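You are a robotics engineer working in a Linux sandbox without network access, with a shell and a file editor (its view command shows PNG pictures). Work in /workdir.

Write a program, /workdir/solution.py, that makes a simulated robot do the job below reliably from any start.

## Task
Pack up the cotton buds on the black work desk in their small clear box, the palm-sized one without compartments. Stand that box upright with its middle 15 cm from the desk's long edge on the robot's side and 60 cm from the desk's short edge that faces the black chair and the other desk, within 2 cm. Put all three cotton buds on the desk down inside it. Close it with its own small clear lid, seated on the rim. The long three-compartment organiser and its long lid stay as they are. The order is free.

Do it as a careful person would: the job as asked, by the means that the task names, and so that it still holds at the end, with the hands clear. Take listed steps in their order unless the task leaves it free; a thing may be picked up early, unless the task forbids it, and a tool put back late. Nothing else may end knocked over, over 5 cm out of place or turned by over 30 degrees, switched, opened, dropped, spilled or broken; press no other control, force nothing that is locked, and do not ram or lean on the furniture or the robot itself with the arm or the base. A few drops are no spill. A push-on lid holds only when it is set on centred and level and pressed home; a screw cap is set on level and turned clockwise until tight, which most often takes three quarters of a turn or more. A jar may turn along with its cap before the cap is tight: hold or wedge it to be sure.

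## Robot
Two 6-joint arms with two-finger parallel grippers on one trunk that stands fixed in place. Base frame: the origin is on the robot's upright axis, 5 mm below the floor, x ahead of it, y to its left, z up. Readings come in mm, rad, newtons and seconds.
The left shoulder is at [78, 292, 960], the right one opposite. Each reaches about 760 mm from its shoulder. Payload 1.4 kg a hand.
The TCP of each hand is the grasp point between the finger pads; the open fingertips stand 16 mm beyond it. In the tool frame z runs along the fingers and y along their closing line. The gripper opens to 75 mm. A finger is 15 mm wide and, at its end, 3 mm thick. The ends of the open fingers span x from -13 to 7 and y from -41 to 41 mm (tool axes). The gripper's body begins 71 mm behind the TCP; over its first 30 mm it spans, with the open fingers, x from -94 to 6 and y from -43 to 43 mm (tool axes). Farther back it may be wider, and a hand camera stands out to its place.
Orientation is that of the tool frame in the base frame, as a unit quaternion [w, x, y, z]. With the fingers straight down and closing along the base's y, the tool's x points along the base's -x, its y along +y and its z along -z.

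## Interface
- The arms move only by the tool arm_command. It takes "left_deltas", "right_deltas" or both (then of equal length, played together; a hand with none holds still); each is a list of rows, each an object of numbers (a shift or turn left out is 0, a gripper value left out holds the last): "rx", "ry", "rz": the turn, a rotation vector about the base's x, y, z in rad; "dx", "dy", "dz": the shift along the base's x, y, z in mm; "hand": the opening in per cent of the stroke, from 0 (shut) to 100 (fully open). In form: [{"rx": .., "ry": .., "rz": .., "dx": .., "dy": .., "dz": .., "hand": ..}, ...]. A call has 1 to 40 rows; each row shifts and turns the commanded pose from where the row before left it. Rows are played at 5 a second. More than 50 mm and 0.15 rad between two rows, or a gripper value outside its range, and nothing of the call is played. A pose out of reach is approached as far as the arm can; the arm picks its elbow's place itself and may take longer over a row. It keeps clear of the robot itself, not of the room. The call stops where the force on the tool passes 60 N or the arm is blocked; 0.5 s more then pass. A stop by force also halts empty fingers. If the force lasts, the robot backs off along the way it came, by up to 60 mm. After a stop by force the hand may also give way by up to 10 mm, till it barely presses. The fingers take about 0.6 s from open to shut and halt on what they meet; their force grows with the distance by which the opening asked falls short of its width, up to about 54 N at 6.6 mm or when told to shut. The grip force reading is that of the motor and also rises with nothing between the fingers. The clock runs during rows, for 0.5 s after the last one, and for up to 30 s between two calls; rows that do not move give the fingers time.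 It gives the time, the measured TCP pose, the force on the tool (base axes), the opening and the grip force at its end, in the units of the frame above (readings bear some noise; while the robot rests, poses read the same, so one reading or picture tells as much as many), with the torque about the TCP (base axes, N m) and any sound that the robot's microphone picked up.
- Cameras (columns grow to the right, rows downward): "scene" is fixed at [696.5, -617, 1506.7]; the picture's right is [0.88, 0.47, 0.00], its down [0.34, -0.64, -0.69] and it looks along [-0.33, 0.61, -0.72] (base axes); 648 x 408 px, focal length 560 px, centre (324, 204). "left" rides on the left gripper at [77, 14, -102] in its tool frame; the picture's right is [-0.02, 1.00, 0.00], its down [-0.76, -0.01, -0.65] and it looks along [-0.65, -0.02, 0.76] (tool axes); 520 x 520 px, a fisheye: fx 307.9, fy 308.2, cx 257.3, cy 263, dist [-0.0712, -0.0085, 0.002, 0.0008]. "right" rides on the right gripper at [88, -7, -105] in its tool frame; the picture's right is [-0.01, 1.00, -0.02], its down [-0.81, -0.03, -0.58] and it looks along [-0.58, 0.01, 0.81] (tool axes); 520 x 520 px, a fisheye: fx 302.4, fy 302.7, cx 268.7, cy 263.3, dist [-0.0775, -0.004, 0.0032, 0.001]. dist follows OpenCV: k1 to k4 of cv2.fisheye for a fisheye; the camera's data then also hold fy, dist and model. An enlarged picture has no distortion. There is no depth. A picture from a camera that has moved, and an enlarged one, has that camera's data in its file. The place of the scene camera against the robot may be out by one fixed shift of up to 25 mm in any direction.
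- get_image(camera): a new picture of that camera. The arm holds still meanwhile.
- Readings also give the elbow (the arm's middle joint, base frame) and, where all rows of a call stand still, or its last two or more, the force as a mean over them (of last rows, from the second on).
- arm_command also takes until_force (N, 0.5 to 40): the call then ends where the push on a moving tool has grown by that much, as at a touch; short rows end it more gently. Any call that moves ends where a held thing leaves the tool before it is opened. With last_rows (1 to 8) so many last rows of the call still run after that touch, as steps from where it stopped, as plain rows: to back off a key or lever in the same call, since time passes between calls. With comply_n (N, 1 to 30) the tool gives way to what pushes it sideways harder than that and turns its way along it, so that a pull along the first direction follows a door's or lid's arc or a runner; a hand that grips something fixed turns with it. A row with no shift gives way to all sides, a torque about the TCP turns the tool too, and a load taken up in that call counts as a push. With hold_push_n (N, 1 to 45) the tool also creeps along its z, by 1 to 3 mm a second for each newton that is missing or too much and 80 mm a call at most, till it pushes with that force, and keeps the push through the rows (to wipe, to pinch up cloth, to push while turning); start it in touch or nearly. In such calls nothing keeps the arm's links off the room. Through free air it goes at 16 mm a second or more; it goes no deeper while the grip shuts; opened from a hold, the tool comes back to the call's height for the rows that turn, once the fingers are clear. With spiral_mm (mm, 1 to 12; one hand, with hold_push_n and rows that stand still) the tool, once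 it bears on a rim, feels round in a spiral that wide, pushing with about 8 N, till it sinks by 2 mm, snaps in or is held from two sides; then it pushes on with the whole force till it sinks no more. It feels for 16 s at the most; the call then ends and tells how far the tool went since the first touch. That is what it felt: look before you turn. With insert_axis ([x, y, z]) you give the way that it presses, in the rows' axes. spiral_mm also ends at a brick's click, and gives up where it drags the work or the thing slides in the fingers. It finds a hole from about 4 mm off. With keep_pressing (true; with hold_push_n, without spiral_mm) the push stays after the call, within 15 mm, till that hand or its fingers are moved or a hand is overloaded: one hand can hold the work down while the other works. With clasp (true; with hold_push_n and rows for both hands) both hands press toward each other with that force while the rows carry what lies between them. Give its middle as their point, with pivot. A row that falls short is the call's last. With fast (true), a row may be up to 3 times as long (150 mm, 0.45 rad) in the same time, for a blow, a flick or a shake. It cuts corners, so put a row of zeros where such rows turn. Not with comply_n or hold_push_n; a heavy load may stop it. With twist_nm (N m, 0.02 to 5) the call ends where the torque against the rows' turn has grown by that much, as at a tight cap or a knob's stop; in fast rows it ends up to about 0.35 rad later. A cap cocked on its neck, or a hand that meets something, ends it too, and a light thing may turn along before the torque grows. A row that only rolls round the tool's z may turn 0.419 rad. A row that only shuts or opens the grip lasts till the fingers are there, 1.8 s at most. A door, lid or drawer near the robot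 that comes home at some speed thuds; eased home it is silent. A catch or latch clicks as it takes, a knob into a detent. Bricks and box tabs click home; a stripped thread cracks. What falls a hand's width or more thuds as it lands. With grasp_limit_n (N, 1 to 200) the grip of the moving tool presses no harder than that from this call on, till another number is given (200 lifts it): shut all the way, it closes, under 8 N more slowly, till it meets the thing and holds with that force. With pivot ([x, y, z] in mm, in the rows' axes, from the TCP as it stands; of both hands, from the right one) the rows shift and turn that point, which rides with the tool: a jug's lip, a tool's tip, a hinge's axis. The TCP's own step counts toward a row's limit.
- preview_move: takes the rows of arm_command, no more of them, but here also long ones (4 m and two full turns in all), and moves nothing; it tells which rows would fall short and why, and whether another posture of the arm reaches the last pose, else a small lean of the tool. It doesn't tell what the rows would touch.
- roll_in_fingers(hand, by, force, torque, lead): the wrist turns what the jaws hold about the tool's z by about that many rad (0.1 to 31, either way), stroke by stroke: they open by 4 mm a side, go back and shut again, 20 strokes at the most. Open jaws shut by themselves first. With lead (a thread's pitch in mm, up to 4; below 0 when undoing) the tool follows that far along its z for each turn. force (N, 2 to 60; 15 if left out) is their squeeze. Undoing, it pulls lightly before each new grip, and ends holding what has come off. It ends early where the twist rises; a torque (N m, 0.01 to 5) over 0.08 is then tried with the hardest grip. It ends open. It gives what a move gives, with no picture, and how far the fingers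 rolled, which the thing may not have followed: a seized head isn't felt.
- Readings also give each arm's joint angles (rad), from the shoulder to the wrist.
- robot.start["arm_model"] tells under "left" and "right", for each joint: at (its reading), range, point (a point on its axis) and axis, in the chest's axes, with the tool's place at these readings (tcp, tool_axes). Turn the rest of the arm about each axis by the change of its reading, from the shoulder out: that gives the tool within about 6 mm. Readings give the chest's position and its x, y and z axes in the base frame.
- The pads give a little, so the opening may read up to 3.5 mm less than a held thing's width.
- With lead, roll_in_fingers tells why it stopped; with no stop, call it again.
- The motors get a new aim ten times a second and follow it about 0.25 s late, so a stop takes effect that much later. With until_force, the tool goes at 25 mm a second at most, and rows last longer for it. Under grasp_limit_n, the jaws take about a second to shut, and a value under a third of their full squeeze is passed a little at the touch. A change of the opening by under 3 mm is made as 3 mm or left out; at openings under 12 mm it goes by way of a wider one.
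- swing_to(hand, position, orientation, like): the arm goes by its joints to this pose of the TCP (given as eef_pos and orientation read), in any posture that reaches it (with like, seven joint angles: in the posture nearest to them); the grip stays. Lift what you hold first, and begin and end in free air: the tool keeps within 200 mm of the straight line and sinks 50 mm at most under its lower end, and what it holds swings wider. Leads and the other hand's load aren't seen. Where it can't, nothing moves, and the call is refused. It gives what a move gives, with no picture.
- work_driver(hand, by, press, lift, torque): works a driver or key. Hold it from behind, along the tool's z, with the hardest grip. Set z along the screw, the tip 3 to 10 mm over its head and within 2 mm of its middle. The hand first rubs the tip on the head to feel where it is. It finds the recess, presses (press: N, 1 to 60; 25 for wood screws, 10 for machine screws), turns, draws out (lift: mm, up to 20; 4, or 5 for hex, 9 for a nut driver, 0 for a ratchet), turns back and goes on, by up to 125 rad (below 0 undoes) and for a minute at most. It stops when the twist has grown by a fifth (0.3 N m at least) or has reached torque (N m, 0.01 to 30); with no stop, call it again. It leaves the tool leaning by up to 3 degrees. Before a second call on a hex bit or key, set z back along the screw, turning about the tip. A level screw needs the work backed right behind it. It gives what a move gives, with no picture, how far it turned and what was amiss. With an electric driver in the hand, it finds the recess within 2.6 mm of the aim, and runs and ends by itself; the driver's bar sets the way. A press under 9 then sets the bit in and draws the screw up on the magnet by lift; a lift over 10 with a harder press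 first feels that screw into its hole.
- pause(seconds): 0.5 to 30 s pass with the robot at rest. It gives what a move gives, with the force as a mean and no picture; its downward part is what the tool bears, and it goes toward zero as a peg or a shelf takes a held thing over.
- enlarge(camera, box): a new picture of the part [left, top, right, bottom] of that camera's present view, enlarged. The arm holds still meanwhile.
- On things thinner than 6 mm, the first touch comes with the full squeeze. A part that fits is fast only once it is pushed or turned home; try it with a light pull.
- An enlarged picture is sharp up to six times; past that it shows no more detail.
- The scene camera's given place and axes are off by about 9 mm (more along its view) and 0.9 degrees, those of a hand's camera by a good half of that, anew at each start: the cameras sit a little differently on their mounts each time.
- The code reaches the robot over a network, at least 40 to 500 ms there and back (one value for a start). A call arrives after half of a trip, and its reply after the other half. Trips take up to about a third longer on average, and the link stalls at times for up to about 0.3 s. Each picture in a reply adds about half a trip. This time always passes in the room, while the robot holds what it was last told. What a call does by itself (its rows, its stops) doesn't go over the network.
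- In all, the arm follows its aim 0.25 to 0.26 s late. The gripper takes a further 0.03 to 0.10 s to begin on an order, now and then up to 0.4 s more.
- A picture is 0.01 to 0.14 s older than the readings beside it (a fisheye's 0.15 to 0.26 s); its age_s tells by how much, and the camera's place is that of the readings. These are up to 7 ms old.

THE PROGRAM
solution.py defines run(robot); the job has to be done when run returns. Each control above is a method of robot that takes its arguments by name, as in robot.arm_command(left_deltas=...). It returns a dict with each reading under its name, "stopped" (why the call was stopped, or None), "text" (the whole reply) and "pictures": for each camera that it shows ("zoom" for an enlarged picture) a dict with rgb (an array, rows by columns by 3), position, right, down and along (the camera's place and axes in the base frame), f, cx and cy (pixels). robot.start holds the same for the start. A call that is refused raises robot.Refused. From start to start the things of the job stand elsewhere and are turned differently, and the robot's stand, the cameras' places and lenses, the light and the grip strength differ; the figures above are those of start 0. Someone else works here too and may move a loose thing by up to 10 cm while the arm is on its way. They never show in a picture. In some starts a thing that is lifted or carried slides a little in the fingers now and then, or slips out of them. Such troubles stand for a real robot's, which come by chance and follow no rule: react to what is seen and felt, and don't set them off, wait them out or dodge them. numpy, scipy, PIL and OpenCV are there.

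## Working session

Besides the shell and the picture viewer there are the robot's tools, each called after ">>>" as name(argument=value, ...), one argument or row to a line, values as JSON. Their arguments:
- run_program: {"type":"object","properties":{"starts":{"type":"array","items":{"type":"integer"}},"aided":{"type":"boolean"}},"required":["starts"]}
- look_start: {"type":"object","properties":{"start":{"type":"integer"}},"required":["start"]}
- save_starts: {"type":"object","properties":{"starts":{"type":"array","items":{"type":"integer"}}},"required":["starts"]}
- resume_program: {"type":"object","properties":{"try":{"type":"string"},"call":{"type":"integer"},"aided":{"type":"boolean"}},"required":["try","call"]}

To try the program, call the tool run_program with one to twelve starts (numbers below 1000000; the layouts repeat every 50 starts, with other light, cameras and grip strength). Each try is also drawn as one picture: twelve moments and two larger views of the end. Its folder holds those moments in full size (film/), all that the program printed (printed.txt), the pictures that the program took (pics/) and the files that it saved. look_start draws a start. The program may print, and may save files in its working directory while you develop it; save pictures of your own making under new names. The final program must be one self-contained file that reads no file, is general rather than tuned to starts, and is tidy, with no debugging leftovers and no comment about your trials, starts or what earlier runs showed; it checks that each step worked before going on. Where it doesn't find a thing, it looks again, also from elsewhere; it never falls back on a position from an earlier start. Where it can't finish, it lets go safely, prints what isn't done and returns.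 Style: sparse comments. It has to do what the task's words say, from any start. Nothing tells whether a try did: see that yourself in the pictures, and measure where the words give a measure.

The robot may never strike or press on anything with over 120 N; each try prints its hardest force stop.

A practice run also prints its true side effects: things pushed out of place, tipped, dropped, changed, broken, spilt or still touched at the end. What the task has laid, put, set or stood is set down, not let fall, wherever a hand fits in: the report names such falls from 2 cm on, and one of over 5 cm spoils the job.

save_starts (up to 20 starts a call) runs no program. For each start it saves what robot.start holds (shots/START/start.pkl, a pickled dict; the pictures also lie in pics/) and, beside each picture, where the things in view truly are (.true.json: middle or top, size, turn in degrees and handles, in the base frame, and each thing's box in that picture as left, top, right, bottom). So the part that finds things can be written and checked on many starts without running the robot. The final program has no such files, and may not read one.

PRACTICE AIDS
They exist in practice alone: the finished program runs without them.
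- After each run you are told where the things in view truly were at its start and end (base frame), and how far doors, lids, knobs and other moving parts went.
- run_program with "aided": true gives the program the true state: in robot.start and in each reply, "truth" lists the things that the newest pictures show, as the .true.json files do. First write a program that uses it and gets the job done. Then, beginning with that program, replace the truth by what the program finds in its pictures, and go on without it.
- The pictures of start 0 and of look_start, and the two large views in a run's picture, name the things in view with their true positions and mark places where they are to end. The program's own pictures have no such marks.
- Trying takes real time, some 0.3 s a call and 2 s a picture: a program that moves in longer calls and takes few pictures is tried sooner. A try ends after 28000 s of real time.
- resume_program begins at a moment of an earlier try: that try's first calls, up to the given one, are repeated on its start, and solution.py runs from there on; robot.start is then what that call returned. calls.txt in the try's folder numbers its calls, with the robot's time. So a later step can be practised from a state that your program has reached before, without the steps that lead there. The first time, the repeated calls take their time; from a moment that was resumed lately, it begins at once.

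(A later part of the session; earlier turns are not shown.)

```bash
cd /workdir && cat dev/world.py dev/arm.py
```

```text
from arm import *  #dev


WORK_ZONE = np.array([(240., -480.), (800., 520.)])
LOOKOUTS = [(450, -250), (450, 0), (450, 250), (620, -150), (620, 100), (600, 330)]
ROLLS = (0., 1.4, -1.4)
TRIM = 3.  # The long edge's wood-coloured trim looks like the floor.
GOAL = (150. - TRIM, 600., 0.)
FLOOR, SEATED = 4., 15.


class World:
    """What is known about the desk and the things on it, and how to look for them."""

    def __init__(self, robot):
        self.belief = Belief()
        self.belief.set('desk', 750., [15])
        self.belief.set('corner', (330, -550, 0), (100, 200, 0.1))
        self.arms = self.left, self.right = [Arm(robot, self.belief, name) for name in ('left', 'right')]
        self.scene = Scene(robot, self.belief)
        self.studied, self.buds, self.packed = [], [], []
        self.lid_lifted, self.lid_rest = False, np.eye(4)

    @property
    def desk(self):
        return self.belief['desk'][0]

    @property
    def lid_raised(self):
        return self.lid_rest[2, 3] > 0

    def place(self, name):
        x, y, yaw = self.belief[name]
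        return flat(x, y, self.desk, yaw) @ (self.lid_rest if name == 'lid' else np.eye(4))

    def assume(self, shell, T, doubt=30.):
        self.belief.set(shell.name, (*T[:2, 3], yaw_of(T)), (doubt, doubt, doubt / 60))

    def nearest(self, P):
        return min(self.arms, key=lambda arm: arm.distance(P))

    def move(self, arm, T, opening=None, within=None):
        """Moves an empty hand clear over all things, with the other arm out of the way."""
        (self.left if arm is self.right else self.right).park()
        far = np.linalg.norm(T[:2, 3] - arm.pose[:2, 3]) > 200
        arm.go(T, self.desk + (130 if far else 65), opening, within)

    def peer(self, P, distance, roll=0., arm=None):
        """Brings a hand camera over P and returns its arm, or None if that is out of reach."""
        arm = arm or self.nearest(P)
        T = arm.vantage(np.array([P[0], P[1], self.desk]), distance, roll)
        if T is None:
            return None
        self.move(arm, T, STROKE)
        return arm

    def overview(self):
        """The fixed camera, with the arms out of its view and its pose corrected by the open box."""
        for arm in self.arms:
            arm.park()
        if self.studied and not self.lid_lifted:
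            self.sight(self.scene, BOX, 55)
        return self.scene

    def lookouts(self, near=None):
        """Yields one camera after another, each set to see a part of the desk."""
        for roll in ROLLS[:2] if near is not None else ():
            if arm := self.peer(near, 320, roll):
                yield arm
        yield self.overview()
        for roll, P in product(ROLLS, np.array(LOOKOUTS)):
            if arm := self.peer(P, 330, roll):
                yield arm

    def chart(self, camera, z, step):
        view = camera.look()
        radius = 1000 if camera is self.scene else 330
        return Map(view, z, *np.clip([view.eye[:2] - radius, view.eye[:2] + radius], *WORK_ZONE), step)

    def take_in(self, camera, shell, view, T, info, score):
        """Corrects the belief with the pose T that was fitted in the view, unless the two disagree."""
        floor = np.diag(np.square([.25, .25, .4, .005, .005, .003])) * max(1, 1 + 30 * (0.7 - score)) ** 2
        root = np.linalg.cholesky(inv(inv(info + 1e-6 * np.eye(6)) + floor)).T
        back = inv(T) @ view.T
        return self.belief.update(camera.states + [shell.name, 'desk'],
                                  lambda: root @ untwist(back @ inv(camera.eye()) @ self.place(shell.name)), 5)

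    def sight(self, camera, shell, reach=15., unknown=False):
        """Looks for the shell within reach (mm) of its believed place and corrects the belief."""
        T = self.place(shell.name)
        view = camera.look(apply(T, shell.points), reach + 6)
        if view is None:
            return False
        on_desk = flat(*T[:2, 3], self.desk, yaw_of(T))
        fits = [recognise(view, shell, on_desk, reach)]
        if loose := shell is LID and self.lid_lifted:
            slant = 0.2 if BOX.gap(self.place('box'), [T[:3, 3]]) < 90 else 0.05
            fits.append(recognise(view, shell, shifted(on_desk, (SEATED + 1) * UP), reach, slant))
        if not any(fits):
            dbg('see', camera.name, shell.name, 'NOT')
            return False
        S, info, score = max(filter(None, fits), key=lambda fit: fit[2] + 0.15 * (12 < fit[0][2, 3] - self.desk < 22))
        rest = inv(flat(*S[:2, 3], self.desk, yaw_of(S))) @ S
        raised = loose and rest[2, 3] > 6
        dbg('see', camera.name, shell.name, score, (S - T)[:2, 3], untwist(rest)[2:5] * (1, 57, 57))
        if shell is LID and is_speckled(view, S):
            return False
        if (unknown or loose) and not raised and not tells_apart(view, shell, S, score):
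            return False
        if shell is LID:
            self.lid_rest = rest if raised else np.eye(4)
        if raised or S[:2, 0] @ T[:2, 0] < 0 or not self.take_in(camera, shell, view, S, info, score):
            dbg('   moved', self.belief.misfit)
            self.assume(shell, S)
            if not raised and not self.take_in(camera, shell, view, S, info, score):
                self.assume(shell, T)
                return False
        dbg('   misfit', self.belief.misfit, 'err', err(self, shell))
        return True

    def inspect(self, shell, distance, reach, arm=None, unknown=False):
        """Tries to sight the shell from several sides; returns the arm that looked at it, or None."""
        P = self.place(shell.name)[:3, 3]
        arm = arm or self.nearest(P)
        if any(self.peer(P, distance, roll, arm) and self.sight(arm, shell, reach, unknown) for roll in ROLLS):
            return arm
        # On shiny ground the flat lid may show only from the fixed camera's side.
        return arm if shell is LID and self.sight(self.overview(), shell, reach, True) else None

    def find(self, shell):
        """Searches the desk for the shell till a closer look confirms it."""
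        near = self.place(shell.name)[:3, 3] if shell.name in self.belief else None
        refuted = []
        for camera in self.lookouts(near):
            for score, T in match_shell(self.chart(camera, self.desk, 2.5), shell, 4):
                dbg('cand', camera.name, shell.name, score, T[:2, 3], np.degrees(yaw_of(T)))
                if score > 0.5 and sum(np.linalg.norm(T[:2, 3] - P) < 35 for P in refuted) < 2:
                    self.assume(shell, T, 50)
                    if self.inspect(shell, 280, 55, unknown=True):
                        return
                    refuted.append(T[:2, 3])
        raise GiveUp(f'the {shell.name} was not found')

    def locate(self, shell, arm=None):
        """Takes a close look at the shell, after a search if it is gone. Returns the arm that looks at it."""
        if seer := self.inspect(shell, 190, 22, arm):
            return seer
        self.find(shell)
        if seer := self.inspect(shell, 190, 22) or self.inspect(shell, 280, 22):
            return seer
        raise Setback(f'the {shell.name} was lost from sight')

    def study(self, arm, shell):
        """Sees the shell from several sides, which also calibrates the arm."""
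        views = zip((0., 1.2, -1.2, 0.), (260, 200, 200, 170), (50, 30, 30, 15))
        return sum(bool(self.peer(self.place(shell.name)[:3, 3], distance, roll, arm)) and self.sight(arm, shell, reach)
                   for roll, distance, reach in views) >= 2

    def sight_edge(self, arm, view, axis, P, reach):
        """Takes in the desk's long (axis 0) or short (1) edge, if it shows within reach of where it is expected."""
        m = Map(view, self.desk, P[:2] - 120 - reach, P[:2] + 120 + reach, 2.)
        local = apply(inv(self.place('corner')), m.P)
        allowed = abs(local[..., axis]) < reach
        if axis:
            allowed &= abs(local[..., 0] - 120) < 110
        points = find_edge(m, axis, allowed)
        if points is None:
            dbg('no edge', axis)
            return False
        rays = (points - view.eye) @ view.T[:3, :3]

        def residual():
            eye = inv(self.place('corner')) @ arm.eye()
            d = rays @ eye[:3, :3].T
            return (eye[axis, 3] - d[:, axis] * eye[2, 3] / d[:, 2]) / 2
        ok = self.belief.update(arm.states + ['corner', 'desk'], residual, 5)
        dbg('edge', axis, ok, self.belief.misfit, 'goal err', err(self, None))
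        return ok

    def measure_desk(self):
        """Finds the desk's corner on the chair's side, then its edges abreast of the goal."""
        arm = self.right
        for y, roll in product((-470, -580, -360), ROLLS):
            P = np.array([380., y])
            if self.peer(P, 330, roll, arm):
                view = arm.look()
                if self.sight_edge(arm, view, 0, P, 130) and self.sight_edge(arm, view, 1, P, 200):
                    break
        else:
            raise GiveUp("the desk's corner was not found")
        for axis, spot in ((1, (GOAL[0], 0, 0)), (0, (0, GOAL[1] - 100, 0))):
            P = apply(self.place('corner'), spot)
            if not any(self.peer(P, 220, roll, arm) and self.sight_edge(arm, arm.look(), axis, P, 50) for roll in ROLLS):
                raise GiveUp("the desk's edges could not be measured")

    @property
    def goal(self):
        return apply(self.place('corner'), GOAL)

    def sight_bud(self, camera, T, reach):
        """Pose of the loose bud within reach (mm) of T, or None."""
        T = flat(*T[:2, 3], self.desk + 2, yaw_of(T))
        view = camera.look(apply(T, BUD_ENDS), reach + 22)
        if view is None:
            return None
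        m = Map(view, T[2, 3], T[:2, 3] - 60 - reach, T[:2, 3] + 60 + reach, 1.5)
        guesses = sorted((S for _, S in match_buds(m, 3)), key=lambda S: np.linalg.norm(S - T))
        for S in guesses + [T]:
            fit_bud.dbg = ''
            S, score = fit_bud(view, S)
            dbg('bud', camera.name, score, fit_bud.dbg, buderr(apply(S, BUD_ENDS)))
            if score > 0.3 and BOX.gap(self.place('box'), [S[:3, 3]]) > 0:
                return S
        return None

    def find_buds(self, count, near=None):
        """Searches till that many buds are known to lie outside the box."""
        def is_new(T):
            return all(np.linalg.norm((T - B)[:2, 3]) > (30 if abs(T[:2, 0] @ B[:2, 0]) > 0.95 else 12) for B in self.buds)
        for camera in self.lookouts(near):
            for score, T in match_buds(self.chart(camera, self.desk + 2, 1.5)):
                if score > 0.25 and is_new(T) and BOX.gap(self.place('box'), [T[:3, 3]]) > 0:
                    dbg('budcand', score, T[:2, 3])
                    T = self.sight_bud(camera, T, 8)
                    if T is not None and is_new(T):
                        self.buds.append(T)
                    if len(self.buds) >= count:
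                        return

    def look_inside(self, arm):
        box = self.place('box')
        return [inv(box) @ T for T in buds_within(arm.look(apply(box, BOX.points), 4), shifted(box, (FLOOR + 2) * UP))]

    def count_packed(self, arm=None):
        """Looks into the box and notes the buds that lie down in it. Returns those that stick out."""
        arm = self.locate(BOX, arm)
        buds = self.look_inside(arm)
        for roll in ROLLS[1:]:
            if len(buds) < len(self.packed) and self.peer(self.place('box')[:3, 3], 190, roll, arm) and self.sight(arm, BOX):
                buds = max(buds, self.look_inside(arm), key=len)
        inside = [np.all(abs(apply(T, BUD_ENDS)[:, :2]) < BOX.size[:2] / 2 - 0.5) for T in buds]
        self.packed = [self.place('box') @ T for T, ok in zip(buds, inside) if ok]
        dbg('PACKED', inside, [untwist(T)[[0, 1, 5]] for T in buds]); show('cotton bud', 'cotton bud box')
        return [self.place('box') @ T for T, ok in zip(buds, inside) if not ok]

    def lie_of_lid(self, arm):
        """Whether the lid lies level on its seat, and the ends and long sides toward which it slopes down."""
        seen = [self.place('lid') for roll in ROLLS
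                if self.peer(self.place('lid')[:3, 3], 190, roll, arm) and self.sight(arm, LID, 6) and self.lid_raised]
        if not seen:
            raise Setback('the lid was lost from sight')
        normal, middle = np.median(seen, axis=0)[:3, 2:].T
        slope = np.median([np.ptp(apply(T, LID.footprint)[:, 2]) for T in seen])
        self.assume(LID, frame(seen[-1][:3, :3], middle), 3)
        ground = flat(*middle[:2], self.desk, yaw_of(seen[-1]))
        self.lid_rest = inv(ground) @ frame(rot(np.cross(UP, normal)) @ ground[:3, :3], middle)
        dbg('LIE', slope, self.lid_rest[2, 3], normal * 57)
        ends, sides = ([d for d in (axis, -axis) if d @ normal > 0.03] for axis in ground[:3, :2].T)
        seated = len(seen) > 1 and slope < 2.6 and self.lid_rest[2, 3] < SEATED + 3.5 and not ends + sides
        return seated, ends, sides
from vis import *  #dev


JOINTS = [0, 1, 3, 4, 5, 6]
DOWN = np.diag([-1., 1., -1.])
STROKE = 75.
TIP = np.array([6., 0., 16.])
CLEAR_RAY = np.array([-0.26, 0., 0.966])


class Setback(Exception):
    """A step went wrong; the job may go on after a fresh look."""


class GiveUp(Exception):
    """The job cannot go on."""


class Belief:
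    """Kalman filter over the robot's calibration errors and the places of things."""

    def __init__(self):
        self.x, self.cov, self.slots = np.zeros(0), np.zeros((0, 0)), {}

    def __getitem__(self, name):
        return self.x[self.slots[name]]

    def __contains__(self, name):
        return name in self.slots

    def set(self, name, mean, sigma):
        if name not in self.slots:
            n = len(sigma)
            self.slots[name] = np.arange(n) + len(self.x)
            self.x, self.cov = np.pad(self.x, (0, n)), np.pad(self.cov, (0, n))
        self.fade(name, 0., sigma)
        self.x[self.slots[name]] = mean

    def fade(self, name, keep, sigma):
        k = self.slots[name]
        self.x[k] *= keep
        self.cov[k] *= keep
        self.cov[:, k] *= keep
        self.cov[k, k] += (1 - keep ** 2) * np.square(sigma)

    def update(self, names, residual, gate=np.inf):
        """Takes in residual() = 0, given in standard deviations, unless it is over gate of them off."""
        k = np.concatenate([self.slots[n] for n in names])
        prior = self.x.copy()
        for _ in range(3):
            r = residual()
            H = np.zeros((len(r), len(prior)))
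            for i in k:
                self.x[i] += 1e-5
                H[:, i] = (residual() - r) / 1e-5
                self.x[i] -= 1e-5
            surprise = -r - H @ (prior - self.x)
            weight = inv(H @ self.cov @ H.T + np.eye(len(r)))
            gain = self.cov @ H.T @ weight
            self.x = prior + gain @ surprise
        self.misfit = np.sqrt(surprise @ weight @ surprise)
        if self.misfit > gate:
            self.x = prior
            return False
        rest = np.eye(len(prior)) - gain @ H
        self.cov = rest @ self.cov @ rest.T + gain @ gain.T
        return True


class Chain:
    """Kinematics of one arm, in the frame of its readings."""

    def __init__(self, model, chest):
        self.model, self.chest = model, frame(p=chest)
        self.at = np.array(model['at'])[JOINTS]
        self.low, self.high = np.array(model['range'])[JOINTS].T
        self.side = -np.sign(model['axis'][0][2])
        _, points, tool = self.joints(np.array([0, 0, 1, 1, 1, 0]) * np.pi / 2)
        self.base, self.shoulder = points[0, :2], points[1] - np.r_[points[0, :2], 0]
        self.upper, fore = points[2, 2] - points[1, 2], points[3] - points[2]
        self.fore, self.crook = np.linalg.norm(fore), np.arctan2(fore[2], fore[0])
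        self.drop = points[3, 2] - points[4, 2]
        self.wrist = apply(inv(tool), np.r_[points[3, :2], points[4, 2]])
        self.low[2] = self.crook + 0.15

    def joints(self, q):
        T, axes, points = self.chest, [], []
        for j, turn in zip(JOINTS, q - self.at):
            axis, point = unit(np.array(self.model['axis'][j])), np.array(self.model['point'][j])
            axes.append(T[:3, :3] @ axis)
            points.append(apply(T, point))
            R = rot(axis * turn)
            T = T @ frame(R, point - R @ point)
        return np.array(axes), np.array(points), T @ frame(np.array(self.model['tool_axes']).T, self.model['tcp'])

    def forward(self, q):
        return self.joints(q)[2]

    def solve(self, T):
        """Joint angles for a tool pose, and how far (mm) the arm could still stretch there."""
        w = apply(T, self.wrist)
        bearing = np.arctan2(*(w[:2] - self.base)[::-1])
        R = rot(UP * -bearing) @ T[:3, :3]
        pitch, swing = np.arctan2(R[0, 2], R[2, 2]) % (2 * np.pi), np.arcsin(np.clip(R[1, 2], -1, 1))
        rolled = (rot((0, pitch - np.pi, 0)) @ rot((swing, 0, 0)) @ DOWN).T @ R
        r = np.linalg.norm(w[:2] - self.base) - self.shoulder[0] - self.drop * np.sin(pitch)
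        z = w[2] - self.shoulder[2] - self.drop * np.cos(pitch)
        a, b = self.upper, self.fore
        bend = np.arccos(np.clip((r * r + z * z - a * a - b * b) / (2 * a * b), -1, 1))
        lean = np.arctan2(r, z) - np.arctan2(b * np.sin(bend), a + b * np.cos(bend))
        q = np.array([-self.side * bearing, lean, bend + self.crook, pitch - lean - bend - self.crook,
                      np.pi / 2 + self.side * swing, -self.side * yaw_of(rolled)])
        return q, a + b - np.hypot(r, z)

    def reaches(self, T, spare=8., margin=0.08):
        q, slack = self.solve(T)
        return slack >= spare and np.all((q > self.low + margin) & (q < self.high - margin))

    def error_modes(self, q):
        """Tool shifts and turns due to joint offsets, sag under weight and a misplaced base."""
        axes, points, tool = self.joints(q)
        tcp, eye = tool[:3, 3], np.eye(3)
        by_joint = np.c_[np.cross(axes, tcp - points), axes].T
        loads = [(1.2, points[1:3].mean(axis=0)), (1.0, points[2:4].mean(axis=0)),
                 (1.4, apply(tool, (-40, 0, -130)))]
        torque = [sum(kg * np.cross(c - points[j], -0.01 * UP) @ axes[j] for kg, c in loads[j - 1:]) for j in (1, 2, 3)]
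        tilt = np.c_[np.cross(eye[:2], tcp - points[0]), eye[:2]].T
        return np.hstack([by_joint, by_joint[:, 1:4] * torque, np.eye(6)[:, :3], tilt])


class Camera:
    """A camera whose true pose, eye(), depends on the belief's states."""

    def __init__(self, robot, belief, name):
        self.robot, self.belief, self.name = robot, belief, name
        self.lens = robot.start['pictures'][name]

    def look(self, points=None, margin=0., eye=None):
        """The whole picture, or an enlarged one of the points (None if they are out of sight)."""
        eye = self.eye() if eye is None else eye
        if points is None:
            return View(self.robot.get_image(camera=self.name)['pictures'][self.name], eye)
        whole = View(self.lens, eye)
        uv, pad = whole.project(points), margin / whole.pixel_mm(np.mean(points, axis=0))
        box = np.clip([uv.min(axis=0) - pad, uv.max(axis=0) + pad], 0, whole.grey.shape[::-1]).astype(int)
        if np.min(box[1] - box[0]) < 12:
            return None
        view = View(self.robot.enlarge(camera=self.name, box=box.ravel().tolist())['pictures']['zoom'], eye)
        VIEWS.append((len(LOG) - 1, view.T))  #dbg
        return view


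class Scene(Camera):
    def __init__(self, robot, belief):
        super().__init__(robot, belief, 'scene')
        self.given, self.states = camera_frame(self.lens), ['scene']
        belief.set('scene', 0., [15, 15, 20, .015, .015, .015])

    def eye(self):
        return self.given @ twist(self.belief['scene'])


def shifted(T, shift, turn=(0, 0, 0)):
    return frame(rot(turn) @ T[:3, :3], T[:3, 3] + shift)


def difference(A, B):
    return np.r_[A[:3, 3] - B[:3, 3], rotvec(A[:3, :3] @ B[:3, :3].T)]


def straight(start, end, step=25.):
    d = difference(end, start)
    n = int(max(np.linalg.norm(d[:3]) / step, np.linalg.norm(d[3:]) / 0.12)) + 1
    return [shifted(start, d[:3] * k / n, d[3:] * k / n) for k in range(1, n + 1)]


class Arm(Camera):
    """One arm with its camera. Poses are true ones unless they are called readings or aims."""

    MODE_SIGMA = [.015, .04, .03, .04, .03, .04, .003, .005, .02, 8, 8, 8, .01, .01]
    LOCAL_SIGMA = [1.5, 1.5, 1., .004, .004, .004]
    MOUNT_SIGMA = [4, 4, 10, .008, .008, .008]
    STIFFNESS = np.array([80, 80, 80, 20, 15, 15]) * 1e3
    LEAD = np.array([.03, 0, 0, 0, .04, .04])

    def __init__(self, robot, belief, name):
        super().__init__(robot, belief, name)
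        self.chain = Chain(robot.start['arm_model'][name], robot.start['chest position'])
        self.side = self.chain.side
        self.states = [name + ' ' + s for s in ('modes', 'local', 'mount')]
        for state, sigma in zip(self.states, (self.MODE_SIGMA, self.LOCAL_SIGMA, self.MOUNT_SIGMA)):
            belief.set(state, 0., sigma)
        self.note(robot.start)
        self.aim, self.seen_at, self.parked = self.reading, self.q, False
        self.mount = inv(self.reading) @ camera_frame(self.lens)
        for x, y in ((380, 300), (380, 0), (480, 200)):
            modes = self.chain.error_modes(self.chain.solve(frame(DOWN, (x, self.side * y, 800)))[0])
            belief.update(self.states[:1], lambda: modes[:3] @ belief[self.states[0]] / (8, 8, 4))

    def note(self, reply):
        w, x, y, z = reply[self.name + '_orientation']
        self.reading = frame(Rotation.from_quat([x, y, z, w]).as_matrix(), reply[self.name + '_eef_pos'])
        self.q = self.chain.solve(self.reading)[0]
        self.modes = self.chain.error_modes(self.q)
        self.width = reply[self.name + '_grip_width']
        self.force = np.array(reply[self.name + '_contact_force'])

    def corrected(self, reading, modes):
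        e = modes @ self.belief[self.states[0]] + self.belief[self.states[1]]
        return shifted(reading, e[:3], e[3:])

    def as_read(self, T):
        reading = T
        for _ in range(3):
            modes = self.chain.error_modes(self.chain.solve(reading)[0])
            reading = T @ inv(self.corrected(reading, modes)) @ reading
        return reading

    @property
    def pose(self):
        return self.corrected(self.reading, self.modes)

    @property
    def eye_mount(self):
        return self.mount @ twist(self.belief[self.states[2]])

    def eye(self):
        return self.pose @ self.eye_mount

    def look(self, *args, **kwargs):
        # What the error model leaves over holds only near the posture in which it was seen.
        moved = np.linalg.norm((self.q - self.seen_at) / (1, 1, 1, 1, 1, 2))
        self.belief.fade(self.states[1], np.exp(-moved / 1.5), self.LOCAL_SIGMA)
        self.seen_at = self.q
        return super().look(*args, **kwargs)

    def reaches(self, T, spare=12.):
        return self.chain.reaches(self.as_read(T), spare)

    def distance(self, P):
        return np.linalg.norm(P[:2] - self.chain.base)

    def bearing(self, P):
        return np.arctan2(*(P[:2] - self.chain.base)[::-1])

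    def facing(self, T):
        """The same thing's pose with its x leading away from this arm."""
        return T @ flat(0, 0, 0, np.pi * (T[:2, 0] @ (T[:2, 3] - self.chain.base) < 0))

    def near_side(self, T):
        """1 if the y of the thing at T leads toward this arm, else -1."""
        return np.sign(T[:2, 1] @ (self.chain.base - T[:2, 3]))

    def leaning(self, P, tilt, roll):
        return rot(UP * self.bearing(P)) @ rot((0, -tilt, 0)) @ rot(UP * roll) @ DOWN

    def vantage(self, P, distance, roll):
        """Pose from which the camera sees P from about that far, as steeply as the reach allows."""
        for tilt, scale in product(np.arange(0, 0.95, 0.1), (1, 0.85, 1.2)):
            R = self.leaning(P, tilt, roll)
            T = frame(R, P - R @ (scale * distance * CLEAR_RAY + self.mount[:3, 3]))
            if apply(T, [(6, -41, 16), (6, 41, 16)])[:, 2].min() > P[2] + 35 and self.reaches(T):
                return T
        return None

    def rows(self, aims):
        self.parked = False
        for T in aims:
            step = difference(T, self.aim)
            self.aim = shifted(self.aim, step[:3], step[3:])
            yield dict(zip(('dx', 'dy', 'dz', 'rx', 'ry', 'rz'), step.tolist()))

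    def play(self, aims, opening=None, **options):
        for i in range(0, len(aims), 40):
            rows = list(self.rows(aims[i:i + 40]))
            if opening is not None:
                rows[0]['hand'] = float(100 * opening / STROKE)
            reply = self.robot.arm_command(**{self.name + '_deltas': rows}, **options)
            self.note(reply)
            shortfall = max(map(float, re.findall(r'short by ([\d.]+) mm', reply['text'])), default=0)
            if reply['stopped'] or shortfall > 5:
                self.aim = self.reading
                raise Setback(reply['stopped'] or 'a pose was out of reach')

    def grip(self, opening, force=200):
        self.play([self.aim] * 4, opening, grasp_limit_n=force)

    def shift(self, by, step=10.):
        way = straight(self.aim, self.eased(shifted(self.aim, by)), step)
        self.play(way + way[-1:])

    def lift(self, height):
        """Rises after a way down. The first step only takes up the joints' friction, which would draw the hand in."""
        slack = 6 * np.r_[unit(self.aim[:2, 3] - self.chain.base), 0] + 15 * UP
        start = self.eased(shifted(self.aim, slack + UP * max(0, self.reading[2, 3] - self.aim[2, 3])))
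        way = straight(self.aim, start, 12) + straight(start, self.eased(shifted(start, height * UP)), 10)
        r0 = self.reading  #dbg
        self.play(way + way[-1:])
        dbg('   lift', height, rot(-UP * self.bearing(r0[:3, 3])) @ (self.reading - r0)[:3, 3], np.degrees(rot(-UP * self.bearing(r0[:3, 3])) @ difference(self.reading, r0)[3:]))

    def strained(self, force, steps=8):
        """Aims that bend the soft joints till the fingertips, where they stand, push with that much more force."""
        axes, points, _ = self.chain.joints(self.q)
        bend = np.sum(axes * np.cross(apply(self.reading, TIP) - points, force), axis=1) / self.STIFFNESS
        q = self.chain.solve(self.aim)[0]
        rest = inv(self.chain.forward(q)) @ self.aim
        return [self.chain.forward(q + bend * (k + 1) / steps) @ rest for k in range(steps)]

    def eased(self, aim):
        """The aim, drawn in as far as the arm needs."""
        inward = np.r_[unit(self.chain.base - aim[:2, 3]), 0]
        options = (shifted(aim, inward * d) for d in range(0, 120, 3))
        return next((T for T in options if self.chain.reaches(shifted(T, 10 * UP), 2, 0.02)), aim)

    def curved(self, start, end, step=35.):
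        """Way by the joints, at heights that run evenly from start to end."""
        a, b = self.chain.solve(start)[0], self.chain.solve(end)[0]
        n = int(max(np.linalg.norm(end[:3, 3] - start[:3, 3]) / step, np.abs(b - a).max() / 0.13)) + 1
        while True:
            way = [self.chain.forward(a + (b - a) * k / n) for k in range(1, n)] + [end.copy()]
            for k, T in enumerate(way, 1):
                T[2, 3] = start[2, 3] + (end[2, 3] - start[2, 3]) * k / n
            steps = np.array([difference(B, A) for A, B in zip([start] + way, way)])
            if np.all(np.linalg.norm(steps.reshape(-1, 2, 3), axis=2) < (1.2 * step, 0.14)):
                return way
            if n > 200:
                raise Setback('no way was found')
            n += 1 + n // 5

    def go(self, T, level=0., opening=None, within=None, step=35.):
        """Goes to T, travelling no lower than level. Every joint arrives from the same side each time,
        so that friction and play repeat; with within (mm), the arrival is repeated till it is that close."""
        goal = self.as_read(T)
        level += goal[2, 3] - T[2, 3]
        above = self.eased(shifted(goal, UP * max(20, level - goal[2, 3])))
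        lead = self.chain.forward(self.chain.solve(above)[0] + self.LEAD)
        for _ in range(6 if within else 1):
            risen = self.eased(shifted(self.aim, UP * max(0, level - self.aim[2, 3])))
            way = straight(self.aim, risen, step) + self.curved(risen, lead, step) + [lead]
            way += straight(lead, above, 8) + [above] + straight(above, shifted(goal, UP * 8), step)
            self.play(way + straight(way[-1], goal, 3) + [goal], opening)
            self.aim = self.reading
            error = np.linalg.norm(difference(goal, self.reading) * (1, 1, .3, 20, 20, 40))
            dbg('go', difference(goal, self.reading)[:3], error)
            if not within or error < within:
                return
        if error > within + 3:
            raise Setback('the hand did not get to its place')

    def park(self):
        if not self.parked:
            self.go(frame(rot((0, -0.15, 0)) @ DOWN, (280, self.side * 450, 990)), 890, STROKE)
            self.parked = True

    def calibrate(self):
        """Finds where the camera sits on its bracket, from the fingertips that it sees."""
        seen = 0
        for opening, sides in ((STROKE, (-1, 1)), (0, (0,))):
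            self.grip(opening)
            for side in sides:
                tip = TIP + (0, side * (self.width / 2 + 1), 0)
                view = self.look([tip - 8 * UP], 22, self.eye_mount)
                pixel = find_tip(view, tip)

                def residual():
                    view.T = self.eye_mount
                    return (view.project(tip) - pixel) * view.pixel_mm(tip) / 0.25
                seen += pixel is not None and self.belief.update(self.states[2:], residual, 4.5)
                dbg('tip', self.belief.misfit, self.belief[self.states[2]])
        return seen == 3
```

```bash
cd /workdir && cat dev/geo.py dev/vis.py
```

```text
import re
from contextlib import suppress
from itertools import islice, product

import numpy as np
import cv2
from scipy import ndimage
from scipy.spatial.transform import Rotation

UP = np.array([0., 0., 1.])
inv = np.linalg.inv


def unit(v):
    return v / np.linalg.norm(v, axis=-1, keepdims=True)


def rot(v):
    return Rotation.from_rotvec(v).as_matrix()


def rotvec(R):
    return Rotation.from_matrix(R).as_rotvec()


def frame(R=np.eye(3), p=(0, 0, 0)):
    T = np.eye(4)
    T[:3, :3], T[:3, 3] = R, p
    return T


def flat(x, y, z, yaw):
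    return frame(rot(UP * yaw), (x, y, z))


def twist(v):
    return frame(rot(v[3:]), v[:3])


def untwist(T):
    return np.r_[T[:3, 3], rotvec(T[:3, :3])]


def apply(T, P):
    return np.asarray(P, float) @ T[:3, :3].T + T[:3, 3]


def yaw_of(T):
    return np.arctan2(T[1, 0], T[0, 0])
from geo import *  #dev


def camera_frame(pic):
    u, _, vt = np.linalg.svd(np.column_stack([pic['right'], pic['down'], pic['along']]))
    return frame(u @ vt, pic['position'])


class View:
    """A picture and the pose T of the camera that took it."""

    def __init__(self, pic, T):
        self.pic, self.T = pic, T
        self.rgb = np.asarray(pic['rgb'], np.float32)
        self.grey = self.rgb.mean(axis=2)
        self.fisheye = pic.get('model') == 'fisheye'
        self.focal = np.array([pic['f'], pic.get('fy', pic['f'])])
        self.centre = np.array([pic['cx'], pic['cy']])

    @property
    def eye(self):
        return self.T[:3, 3]

    def _bend(self, angle):
        return angle * np.polyval(list(self.pic['dist'][::-1]) + [1], angle ** 2)

    def project(self, P):
        c = (np.asarray(P, float) - self.eye) @ self.T[:3, :3]
        xy, z = c[..., :2], c[..., 2:]
        if self.fisheye:
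            r = np.linalg.norm(xy, axis=-1, keepdims=True) + 1e-9
            xy = xy / r * self._bend(np.minimum(np.arctan2(r, z), 1.4))
        else:
            xy = xy / np.maximum(z, 1e-3)
        return xy * self.focal + self.centre

    def rays(self, uv):
        xy = (np.asarray(uv, float) - self.centre) / self.focal
        r = np.linalg.norm(xy, axis=-1, keepdims=True) + 1e-9
        angles = np.linspace(0, 1.4, 400)
        a = np.interp(r, self._bend(angles), angles) if self.fisheye else np.arctan(r)
        return np.concatenate([xy / r * np.sin(a), np.cos(a)], axis=-1) @ self.T[:3, :3].T

    def inside(self, uv, margin=2):
        h, w = self.grey.shape
        ok = np.all((uv >= margin) & (uv <= np.array([w, h]) - 1 - margin), axis=-1)
        if self.fisheye:
            ok &= np.linalg.norm((uv - self.centre) / self.focal, axis=-1) < 0.9
        return ok

    def pixel_mm(self, P):
        return np.linalg.norm(P - self.eye) / self.focal[0]

    def sample(self, P, image, blur_mm=0.):
        """Picture values at a 2-D grid of points, and which of them are in sight."""
        uv = self.project(P)
        sigma = blur_mm / self.pixel_mm(P.reshape(-1, 3).mean(axis=0))
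        if sigma > 0.5:
            image = cv2.GaussianBlur(image, (0, 0), sigma)
        pix = np.clip(uv, -9, 9999).astype(np.float32)
        values = cv2.remap(image, pix, None, cv2.INTER_LINEAR, borderMode=cv2.BORDER_REPLICATE)
        return values, self.inside(uv)


def ring(length, width, radius, z):
    points = []
    for k, (sx, sy) in enumerate(((1, 1), (-1, 1), (-1, -1), (1, -1))):
        a = (k + np.linspace(0, 1, 5)) * np.pi / 2
        points.append(np.c_[sx * (length / 2 - radius) + radius * np.cos(a),
                            sy * (width / 2 - radius) + radius * np.sin(a), np.full(5, z)])
    return np.vstack(points)


class Shell:
    """Outer shape of the box or lid: rounded rectangles stacked over the middle of its foot."""

    def __init__(self, name, size, rings):
        self.name, self.size = name, np.array(size, float)
        self.points = np.vstack([ring(*r) for r in rings])
        self.footprint = np.array(list(product(*np.linspace(-self.size[:2], self.size[:2], 7).T / 2, [0])))

    def gap(self, T, points):
        """Level distance from the shell at T to the nearest of the points."""
        outside = abs(apply(inv(T), points)[:, :2]) - self.size[:2] / 2
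        return np.linalg.norm(np.maximum(outside, 0), axis=1).min(initial=999)


BOX = Shell('box', (88, 60, 20), [(85.6, 57.6, 2.8, 0), (88, 60, 4, 1.2), (88, 60, 4, 18.8), (85.6, 57.6, 2.8, 20)])
LID = Shell('lid', (95, 67, 9), [(92.7, 64.9, 4.2, 0), (94.7, 66.9, 5.2, 0.7), (94.7, 66.9, 5.2, 6.3),
                                 (93.1, 65.3, 4.4, 8.2), (89.4, 61.6, 2.5, 9)])


def mate(shell):
    return LID if shell is BOX else BOX


def outline(shell, T, eye, spacing=1.5):
    """Points on the silhouette as seen from eye, with its tangents and outward normals."""
    P = apply(T, shell.points)
    w = unit(P.mean(axis=0) - eye)
    u = unit(np.cross(w, T[:3, 0] + 0.3 * T[:3, 1]))
    rel = (P - eye) @ np.column_stack([u, np.cross(w, u), w])
    hull = P[cv2.convexHull(np.float32(1e3 * rel[:, :2] / rel[:, 2:]), returnPoints=False)[:, 0]]
    hull = np.vstack([hull, hull[:1]])
    arc = np.r_[0, np.cumsum(np.linalg.norm(np.diff(hull, axis=0), axis=1))]
    s = np.arange(spacing / 2, arc[-1], spacing)
    k = np.searchsorted(arc, s) - 1
    tangent = unit(hull[k + 1] - hull[k])
    X = hull[k] + tangent * (s - arc[k])[:, None]
    normal = unit(np.cross(tangent, X - eye))
    return X, tangent, normal * np.sign(np.sum(normal * (X - P.mean(axis=0)), axis=1))[:, None]


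class Map:
    """A picture laid flat on the plane at height z; rows run along y, columns along x."""

    def __init__(self, view, z, lo, hi, step):
        self.view, self.z, self.lo, self.step = view, z, np.array(lo, float), step
        x, y = np.meshgrid(np.arange(lo[0], hi[0], step), np.arange(lo[1], hi[1], step))
        self.P = np.dstack([x, y, np.full_like(x, z, float)])
        self.rgb, self.valid = view.sample(self.P, view.rgb, 0.45 * step)
        self.grey = self.rgb.mean(axis=2)

    def at(self, image, xy):
        pix = ((xy - self.lo) / self.step).astype(np.float32)
        return cv2.remap(image, pix, None, cv2.INTER_LINEAR)


def stroke(length, angle):
    """Kernel that averages along a line through its middle."""
    n = int(length / 2) + 2
    x, y = np.meshgrid(np.arange(-n, n + 1.), np.arange(-n, n + 1.))
    along, across = x * np.cos(angle) + y * np.sin(angle), y * np.cos(angle) - x * np.sin(angle)
    k = np.clip(1 - abs(across), 0, 1) * np.clip(length / 2 - abs(along), 0, 1)
    return np.float32(k / k.sum())


def peaks(score, radius, count, least):
    rows, cols = np.nonzero((score == ndimage.maximum_filter(score, int(2 * radius) + 1)) & (score > least))
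    order = np.argsort(-score[rows, cols])[:count]
    return list(zip(rows[order], cols[order]))


def match_shell(m, shell, count=3, yaws=np.radians(np.arange(0, 180, 3))):
    """Rough poses at which all four sides of the shell lie on edges of the map, best first."""
    level = np.log(cv2.GaussianBlur(m.grey, (0, 0), 0.8) + 15)
    gx, gy = (cv2.Sobel(level, cv2.CV_32F, a, 1 - a, scale=1 / 8) for a in (1, 0))
    known = cv2.erode(np.uint8(m.valid), np.ones((5, 5))) > 0
    strength = np.hypot(gx, gy) + 1e-6
    weight = np.tanh(strength / 0.03)
    eye, xy = m.view.eye, m.P[..., :2]
    lift = (eye[2] - m.z) / (eye[2] - m.z - shell.size[2] + 0.5)
    best, best_yaw = np.zeros_like(gx), np.zeros_like(gx)
    for yaw in yaws:
        sides = []
        for k in range(4):
            a = yaw + k * np.pi / 2
            n = np.array([np.cos(a), np.sin(a)])
            inward = -(gx * n[0] + gy * n[1]) / strength
            edge = np.where(known, weight * inward ** 8 * np.where(inward > 0, 1, 0.4), 0.2).astype(np.float32)
            line = cv2.filter2D(edge, -1, stroke((shell.size[1 - k % 2] - 8) / m.step, a + np.pi / 2))
            foot = xy + n * (shell.size[k % 2] / 2 - 0.5)
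            top = eye[:2] + (foot - eye[:2]) * lift
            sides.append(m.at(line, np.where(((top - foot) @ n > 0)[..., None], top, foot)))
        score = np.prod(np.maximum(sides, 0) + 0.1, axis=0) ** 0.25 - 0.1
        best_yaw[score > best] = yaw
        best = np.maximum(best, score)
    return [(best[p], flat(*m.P[p], best_yaw[p])) for p in peaks(best * m.valid, 12 / m.step, count, 0.25)]


def edge_evidence(view, X, tangent, normal, reach):
    """For each silhouette point: how much each offset along its normal looks like the outermost edge."""
    pixel = view.pixel_mm(X.mean(axis=0))
    sigma = max(0.3, 0.7 * pixel)
    ds = sigma / 3
    s = np.arange(-reach - 1, reach + 4, ds)
    P = X[:, None] + s[:, None] * normal[:, None]
    runs = [view.sample(P + t * tangent[:, None], view.grey, 0.2) for t in np.linspace(-1.2, 1.2, 7)]
    level = np.log(np.mean([r[0] for r in runs], axis=0) + 15)
    seen = runs[3][1][:, abs(s) < reach + 1].all(axis=1)
    rise = -ndimage.gaussian_filter1d(level, 3, axis=1, order=1, mode='nearest') * 7.5
    rise = np.where(rise > 0, rise, -0.5 * rise)
    gap, span = 9, max(3, int(2.5 / ds))
    beyond = ndimage.maximum_filter1d(rise, span, axis=1, mode='nearest')
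    beyond = ndimage.shift(beyond, (0, -gap - span // 2), order=0, mode='nearest')
    crest = rise / (ndimage.maximum_filter1d(rise, 9, axis=1) + 1e-6)
    evidence = np.tanh(rise / 0.06) * crest ** 4 / (1 + (beyond / 0.07) ** 2)
    keep = abs(s) <= reach
    return s[keep], evidence[:, keep], seen


def fit_shell(view, shell, T, spread):
    """Refines the pose T on the silhouette. Returns it with its information matrix and a score in 0..1."""
    prior = np.diag(1 / np.square(spread, dtype=float))
    start, pixel = T, view.pixel_mm(T[:3, 3])
    for width in (2.5, 1.6, 1.0, 0.6, 0.4, 0.3):
        width = max(width, 0.6 * pixel)
        X, tangent, normal = outline(shell, T, view.eye)
        s, evidence, seen = edge_evidence(view, X, tangent, normal, 1 + 2.5 * width)
        n, r = normal @ T[:3, :3], apply(inv(T), X)
        A = np.c_[n, np.cross(r, n)]
        away, step = untwist(inv(start) @ T), np.zeros(6)
        for _ in range(8):
            like = evidence * np.exp(-0.5 * ((s - (A @ step)[:, None]) / width) ** 2)
            support = like.max(axis=1) * seen
            offset = (like ** 2 @ s) / (np.sum(like ** 2, axis=1) + 1e-12)
            w = support / (8 * width ** 2)
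            info = A.T @ (A * w[:, None])
            step = np.linalg.solve(info + prior, A.T @ (w * offset) - prior @ away)
        T = T @ twist(step)
    fit_shell.dbg = X, normal, offset - A @ step, support, seen
    return T, info, support.sum() / max(seen.sum(), 0.7 * len(seen))


def recognise(view, shell, T, reach, slant=0.05):
    """The best convincing fit of the shell within reach (mm) of T, or None. A wide reach takes in all turns."""
    m = Map(view, T[2, 3], T[:2, 3] - 65 - reach, T[:2, 3] + 65 + reach, 2.)
    yaws = yaw_of(T) + np.radians(np.arange(-90, 90, 3) if reach > 20 else np.arange(-12, 13, 3))
    fits, spread = [], (8, 8, 5, slant, slant, .1)
    for match, S in match_shell(m, shell, 2, yaws) + [(0., T)]:
        fit = fit_shell(view, shell, fit_shell(view, shell, S, spread)[0], spread)
        dbg('   fit', match, fit[2])
        if fit[2] + 0.55 * max(0, match - 0.6) > 0.58:
            fits.append(fit)
    return max(fits, key=lambda fit: fit[2], default=None)


def shows_rim(view, T):
    """Whether the thin bright line of an open box's rim runs round the box pose T."""
    s, ridges = np.arange(-3.6, 3.7, 0.2), []
    for k in range(4):
        x, y = np.meshgrid(BOX.size[k % 2] / 2 - 1.2 + s, np.linspace(-0.4, 0.4, 120) * BOX.size[1 - k % 2])
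        grey, _ = view.sample(apply(T @ flat(0, 0, BOX.size[2], k * np.pi / 2), np.dstack([x, y, 0 * x])), view.grey, 0.2)
        level = np.log(grey.reshape(6, 20, -1).mean(axis=1) + 15)
        sides = np.maximum(level[:, s < -1.3].mean(axis=1), level[:, s > 1.3].mean(axis=1))
        ridges.append(level[:, abs(s) < 1].max(axis=1) - sides)
    dbg('   rim', np.median(ridges))
    return np.median(ridges) > 0.06


def tells_apart(view, shell, T, score):
    """Whether both its rim and its silhouette say that the thing at T is this shell and not the other."""
    rival, _, rival_score = recognise(view, mate(shell), T, 10) or (T, None, 0.)
    dbg('   rival', rival_score)
    return rival_score < score + 0.02 and shows_rim(view, T if shell is BOX else rival) == (shell is BOX)


def is_speckled(view, T):
    """Whether dark specks cover the flat thing at T, as on a printed sheet or a filled pouch."""
    grey, _ = view.sample(apply(T, np.dstack(np.meshgrid(np.arange(-32, 32, .5), np.arange(-20, 20, .5), 0.))), view.grey, 0.5)
    specks = cv2.morphologyEx(np.log(grey + 15), cv2.MORPH_BLACKHAT, np.ones((11, 11)))
    return np.median(specks.reshape(5, 16, 8, 16).max(axis=(1, 3))) > 0.2


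BUD_LENGTH = 73.
BUD_ENDS = np.array([(-BUD_LENGTH / 2, 0, 0), (BUD_LENGTH / 2, 0, 0)])


def match_buds(m, count=6):
    """Rough poses of bright, thin strokes as long as a bud, best first."""
    level = np.log(m.grey + 25)
    width = 2 * int(5 / m.step) + 1
    disc = cv2.getStructuringElement(cv2.MORPH_ELLIPSE, (width, width))
    ridge = np.tanh(cv2.morphologyEx(level, cv2.MORPH_TOPHAT, disc) / 0.6) * m.valid
    xy = m.P[..., :2]
    best, best_yaw = np.zeros_like(ridge), np.zeros_like(ridge)
    for yaw in np.radians(np.arange(0, 180, 3)):
        u = np.array([np.cos(yaw), np.sin(yaw)])
        line = cv2.filter2D(ridge, -1, stroke(14 / m.step, yaw))
        on = np.min([m.at(line, xy + u * s) for s in (-26, -13, 0, 13, 26)], axis=0)
        past = np.mean([m.at(line, xy + u * s) for s in (-52, 52)], axis=0)
        beside = np.mean([m.at(line, xy + u * s + u[::-1] * (-t, t)) for s in (-13, 13) for t in (-6, 6)], axis=0)
        score = on - 0.7 * past - beside
        best_yaw[score > best] = yaw
        best = np.maximum(best, score)
    return [(best[p], flat(*m.P[p], best_yaw[p])) for p in peaks(best, 12 / m.step, count, 0.12)]


def patch(view, T, s, t):
    """Brightness and warmth of colour on T's plane, at s along its x (columns) and t along its y (rows)."""
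    rgb, seen = view.sample(apply(T, np.dstack(np.meshgrid(s, t, 0.))), view.rgb)
    rgb = cv2.GaussianBlur(rgb, (0, 0), 1.5)
    return rgb.mean(axis=2), np.log((rgb[..., 0] + 15) / (rgb[..., 2] + 15)), seen


def over_ground(strip):
    return np.maximum(strip - np.maximum(np.median(strip[:8], axis=0), np.median(strip[-8:], axis=0)), 0)


def run_through(mask, k):
    labels, _ = ndimage.label(ndimage.binary_closing(mask, np.ones(7)))
    return (labels == labels[k]) & (labels > 0)


def fit_bud(view, T):
    """Pose of the bud that lies near T, on T's plane, and a score in 0..1 for its looks."""
    s, t = np.arange(-58, 58, 0.25), np.arange(-7, 7.1, 0.25)
    for _ in range(3):
        grey, warmth, seen = patch(view, T, s, t)
        excess = over_ground(np.sqrt(grey))
        height = excess[abs(t) < 4].max(axis=0)
        typical = np.median(height[abs(s) < 25])
        run = run_through(height > 0.33 * typical, len(s) // 2)
        if typical < 0.6 or run.sum() < 160:
            return T, 0.
        mass = np.maximum(excess - 0.4 * height, 0)[:, run] + 1e-9
        slope, offset = np.polyfit(s[run], t @ mass / mass.sum(axis=0), 1)
        a, b = s[run][[0, -1]]
        T = T @ flat((a + b) / 2, offset + slope * (a + b) / 2, 0, np.arctan(slope))
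    if not seen[len(t) // 2, (s > a - 2) & (s < b + 2)].all():
        return T, 0.
    width, core = excess.sum(axis=0) / (height + 1e-6), warmth[abs(t) < 0.8].mean(axis=0)
    heads, stick = [abs(s - c) < 2.5 for c in (a + 6.5, b - 6.5)], abs(s - (a + b) / 2) < 15
    thicker = min(width[h].mean() for h in heads) / np.median(width[stick])
    paler = np.median(core[stick]) - max(core[h].mean() for h in heads)
    fit_bud.dbg = b - a, thicker, paler, typical
    marks = (1.4 - abs(b - a - BUD_LENGTH - 2) / 12, (thicker - 1) / 0.3, 0.4 + paler / 0.1)
    return T, float(np.prod(np.clip(marks, 0, 1)))


def bud_offset(view, T):
    """How far along T's x a bud's near end lies from where it would at T: 0 if only its wooden stick
    stands out from the ground, None without a bud."""
    s, t = np.arange(-62, -8, 0.25), np.arange(-9, 9.1, 0.25)
    grey, warmth, _ = patch(view, T, s, t)
    height, wood = (over_ground(strip)[abs(t) < 5].max(axis=0) for strip in (np.sqrt(grey), warmth))
    typical = np.median(height[s > -22])
    run = run_through(height > 0.4 * typical, np.searchsorted(s, -15))
    dbg('   stick', typical)
    if run.any() and typical > 0.9:
        return s[run][0] + BUD_LENGTH / 2 + 0.7
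    return 0. if np.median(wood[s > -22]) > 0.12 else None


def buds_within(view, T):
    """Poses of the buds on the plane T of the box's floor, told by their wooden sticks and paler heads."""
    s, t = np.arange(-38, 38, 0.3), np.arange(-28, 28, 0.3)
    _, warmth, _ = patch(view, T, s, t)
    narrow = cv2.morphologyEx(warmth, cv2.MORPH_TOPHAT, np.ones((25, 25)))
    wood = np.dstack(np.meshgrid(s, t))[np.minimum(warmth - np.median(warmth), narrow) > 0.08]
    left, found = wood, []
    while len(left) > 500 and len(found) < 3:
        votes = []
        for yaw in np.radians(np.arange(-60, 61, 1.5)):
            counts = np.histogram(left @ (-np.sin(yaw), np.cos(yaw)), np.arange(-30, 30, 0.3))[0]
            counts = np.convolve(counts, np.ones(9), 'same')
            votes.append((counts.max(), yaw, 0.3 * counts.argmax() - 29.85))
        count, yaw, offset = max(votes)
        dbg('   wood', count, np.degrees(yaw), offset)
        if count < 500:
            break
        along, across = rot(UP * yaw)[:2, :2].T
        middle = np.percentile(wood[abs(wood @ across - offset) < 1] @ along, (4, 96)).mean()
        bud = T @ flat(*(middle * along + offset * across), 0, yaw)
        core = patch(view, bud, s, (-0.4, 0., 0.4))[1].mean(axis=0)
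        if np.median(core[abs(s) < 15]) - min(np.median(core[abs(s - head) < 3]) for head in (-29, 29)) > 0.07:
            found.append(bud)
        left = left[abs(left @ across - offset) > 2]
    return found


def find_tip(view, near):
    """Pixel of the end of the dark finger that is expected at near (view and near in the tool's frame)."""
    grey = cv2.GaussianBlur(view.grey, (0, 0), 1.5)
    dark = np.percentile(grey, 4)
    pixel = view.pixel_mm(near)
    size = 2 * int(0.6 / pixel) + 1
    outward = unit(np.diff(view.project([near, near + UP]), axis=0)[0])
    tips = []
    for factor in (1.4, 1.7, 2.0):
        mask = cv2.morphologyEx(np.uint8(grey < dark * factor + 3), cv2.MORPH_OPEN,
                                cv2.getStructuringElement(cv2.MORPH_ELLIPSE, (size, size)))
        labels, count = ndimage.label(mask)
        if not count:
            continue
        pix = np.argwhere(labels == 1 + np.argmax(np.bincount(labels.ravel())[1:]))[:, ::-1]
        reach = pix @ outward
        end = pix[reach > reach.max() - 1 / pixel].mean(axis=0)
        tips.append(end + outward * (reach.max() - end @ outward))
    return np.median(tips, axis=0) if tips else None


def find_edge(m, axis, allowed):
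    """Two points on the straight border where, going up the axis (0: x, 1: y), the wood-coloured floor
    gives way to the grey desk. Only the allowed part of the map counts."""
    smooth = cv2.GaussianBlur(m.rgb, (0, 0), 0.7)
    warmth = np.log((smooth[..., 0] + 4) / (smooth[..., 2] + 4))
    warm = np.clip((warmth - np.percentile(warmth[m.valid], 25) - 0.08) / 0.2, 0, 1)
    warm, valid, allowed, P = (np.moveaxis(a, 1 - axis, 1) for a in (warm, m.valid, allowed, m.P))
    n = int(16 / m.step)
    step = ndimage.correlate1d(warm, np.r_[np.ones(n), -np.ones(n)] / n, axis=1)
    step *= ndimage.minimum_filter1d(valid, 2 * n, axis=1, mode='constant') & allowed
    rows, cols = np.nonzero((step > 0.55) & (step == ndimage.maximum_filter1d(step, 2 * n, axis=1)))
    if len(rows) * m.step < 80:
        return None
    votes = [np.bincount(np.int32((cols - s * rows + 200) / 2)) for s in np.arange(-0.2, 0.2, 0.005)]
    k = np.argmax([v.max() for v in votes])
    line = (0.005 * k - 0.2, 2 * np.argmax(votes[k]) - 199)
    for tolerance in (2.5, 1.5):
        on = abs(cols - np.polyval(line, rows)) < tolerance
        line = np.polyfit(rows[on], cols[on], 1)
    if on.sum() * m.step < 80:
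        return None
    ends = np.percentile(rows[on], (10, 90))
    across = np.eye(3)[axis] * m.step
    return np.array([P[int(r), 0] + across * (np.polyval(line, int(r)) - 0.5) for r in ends])
```

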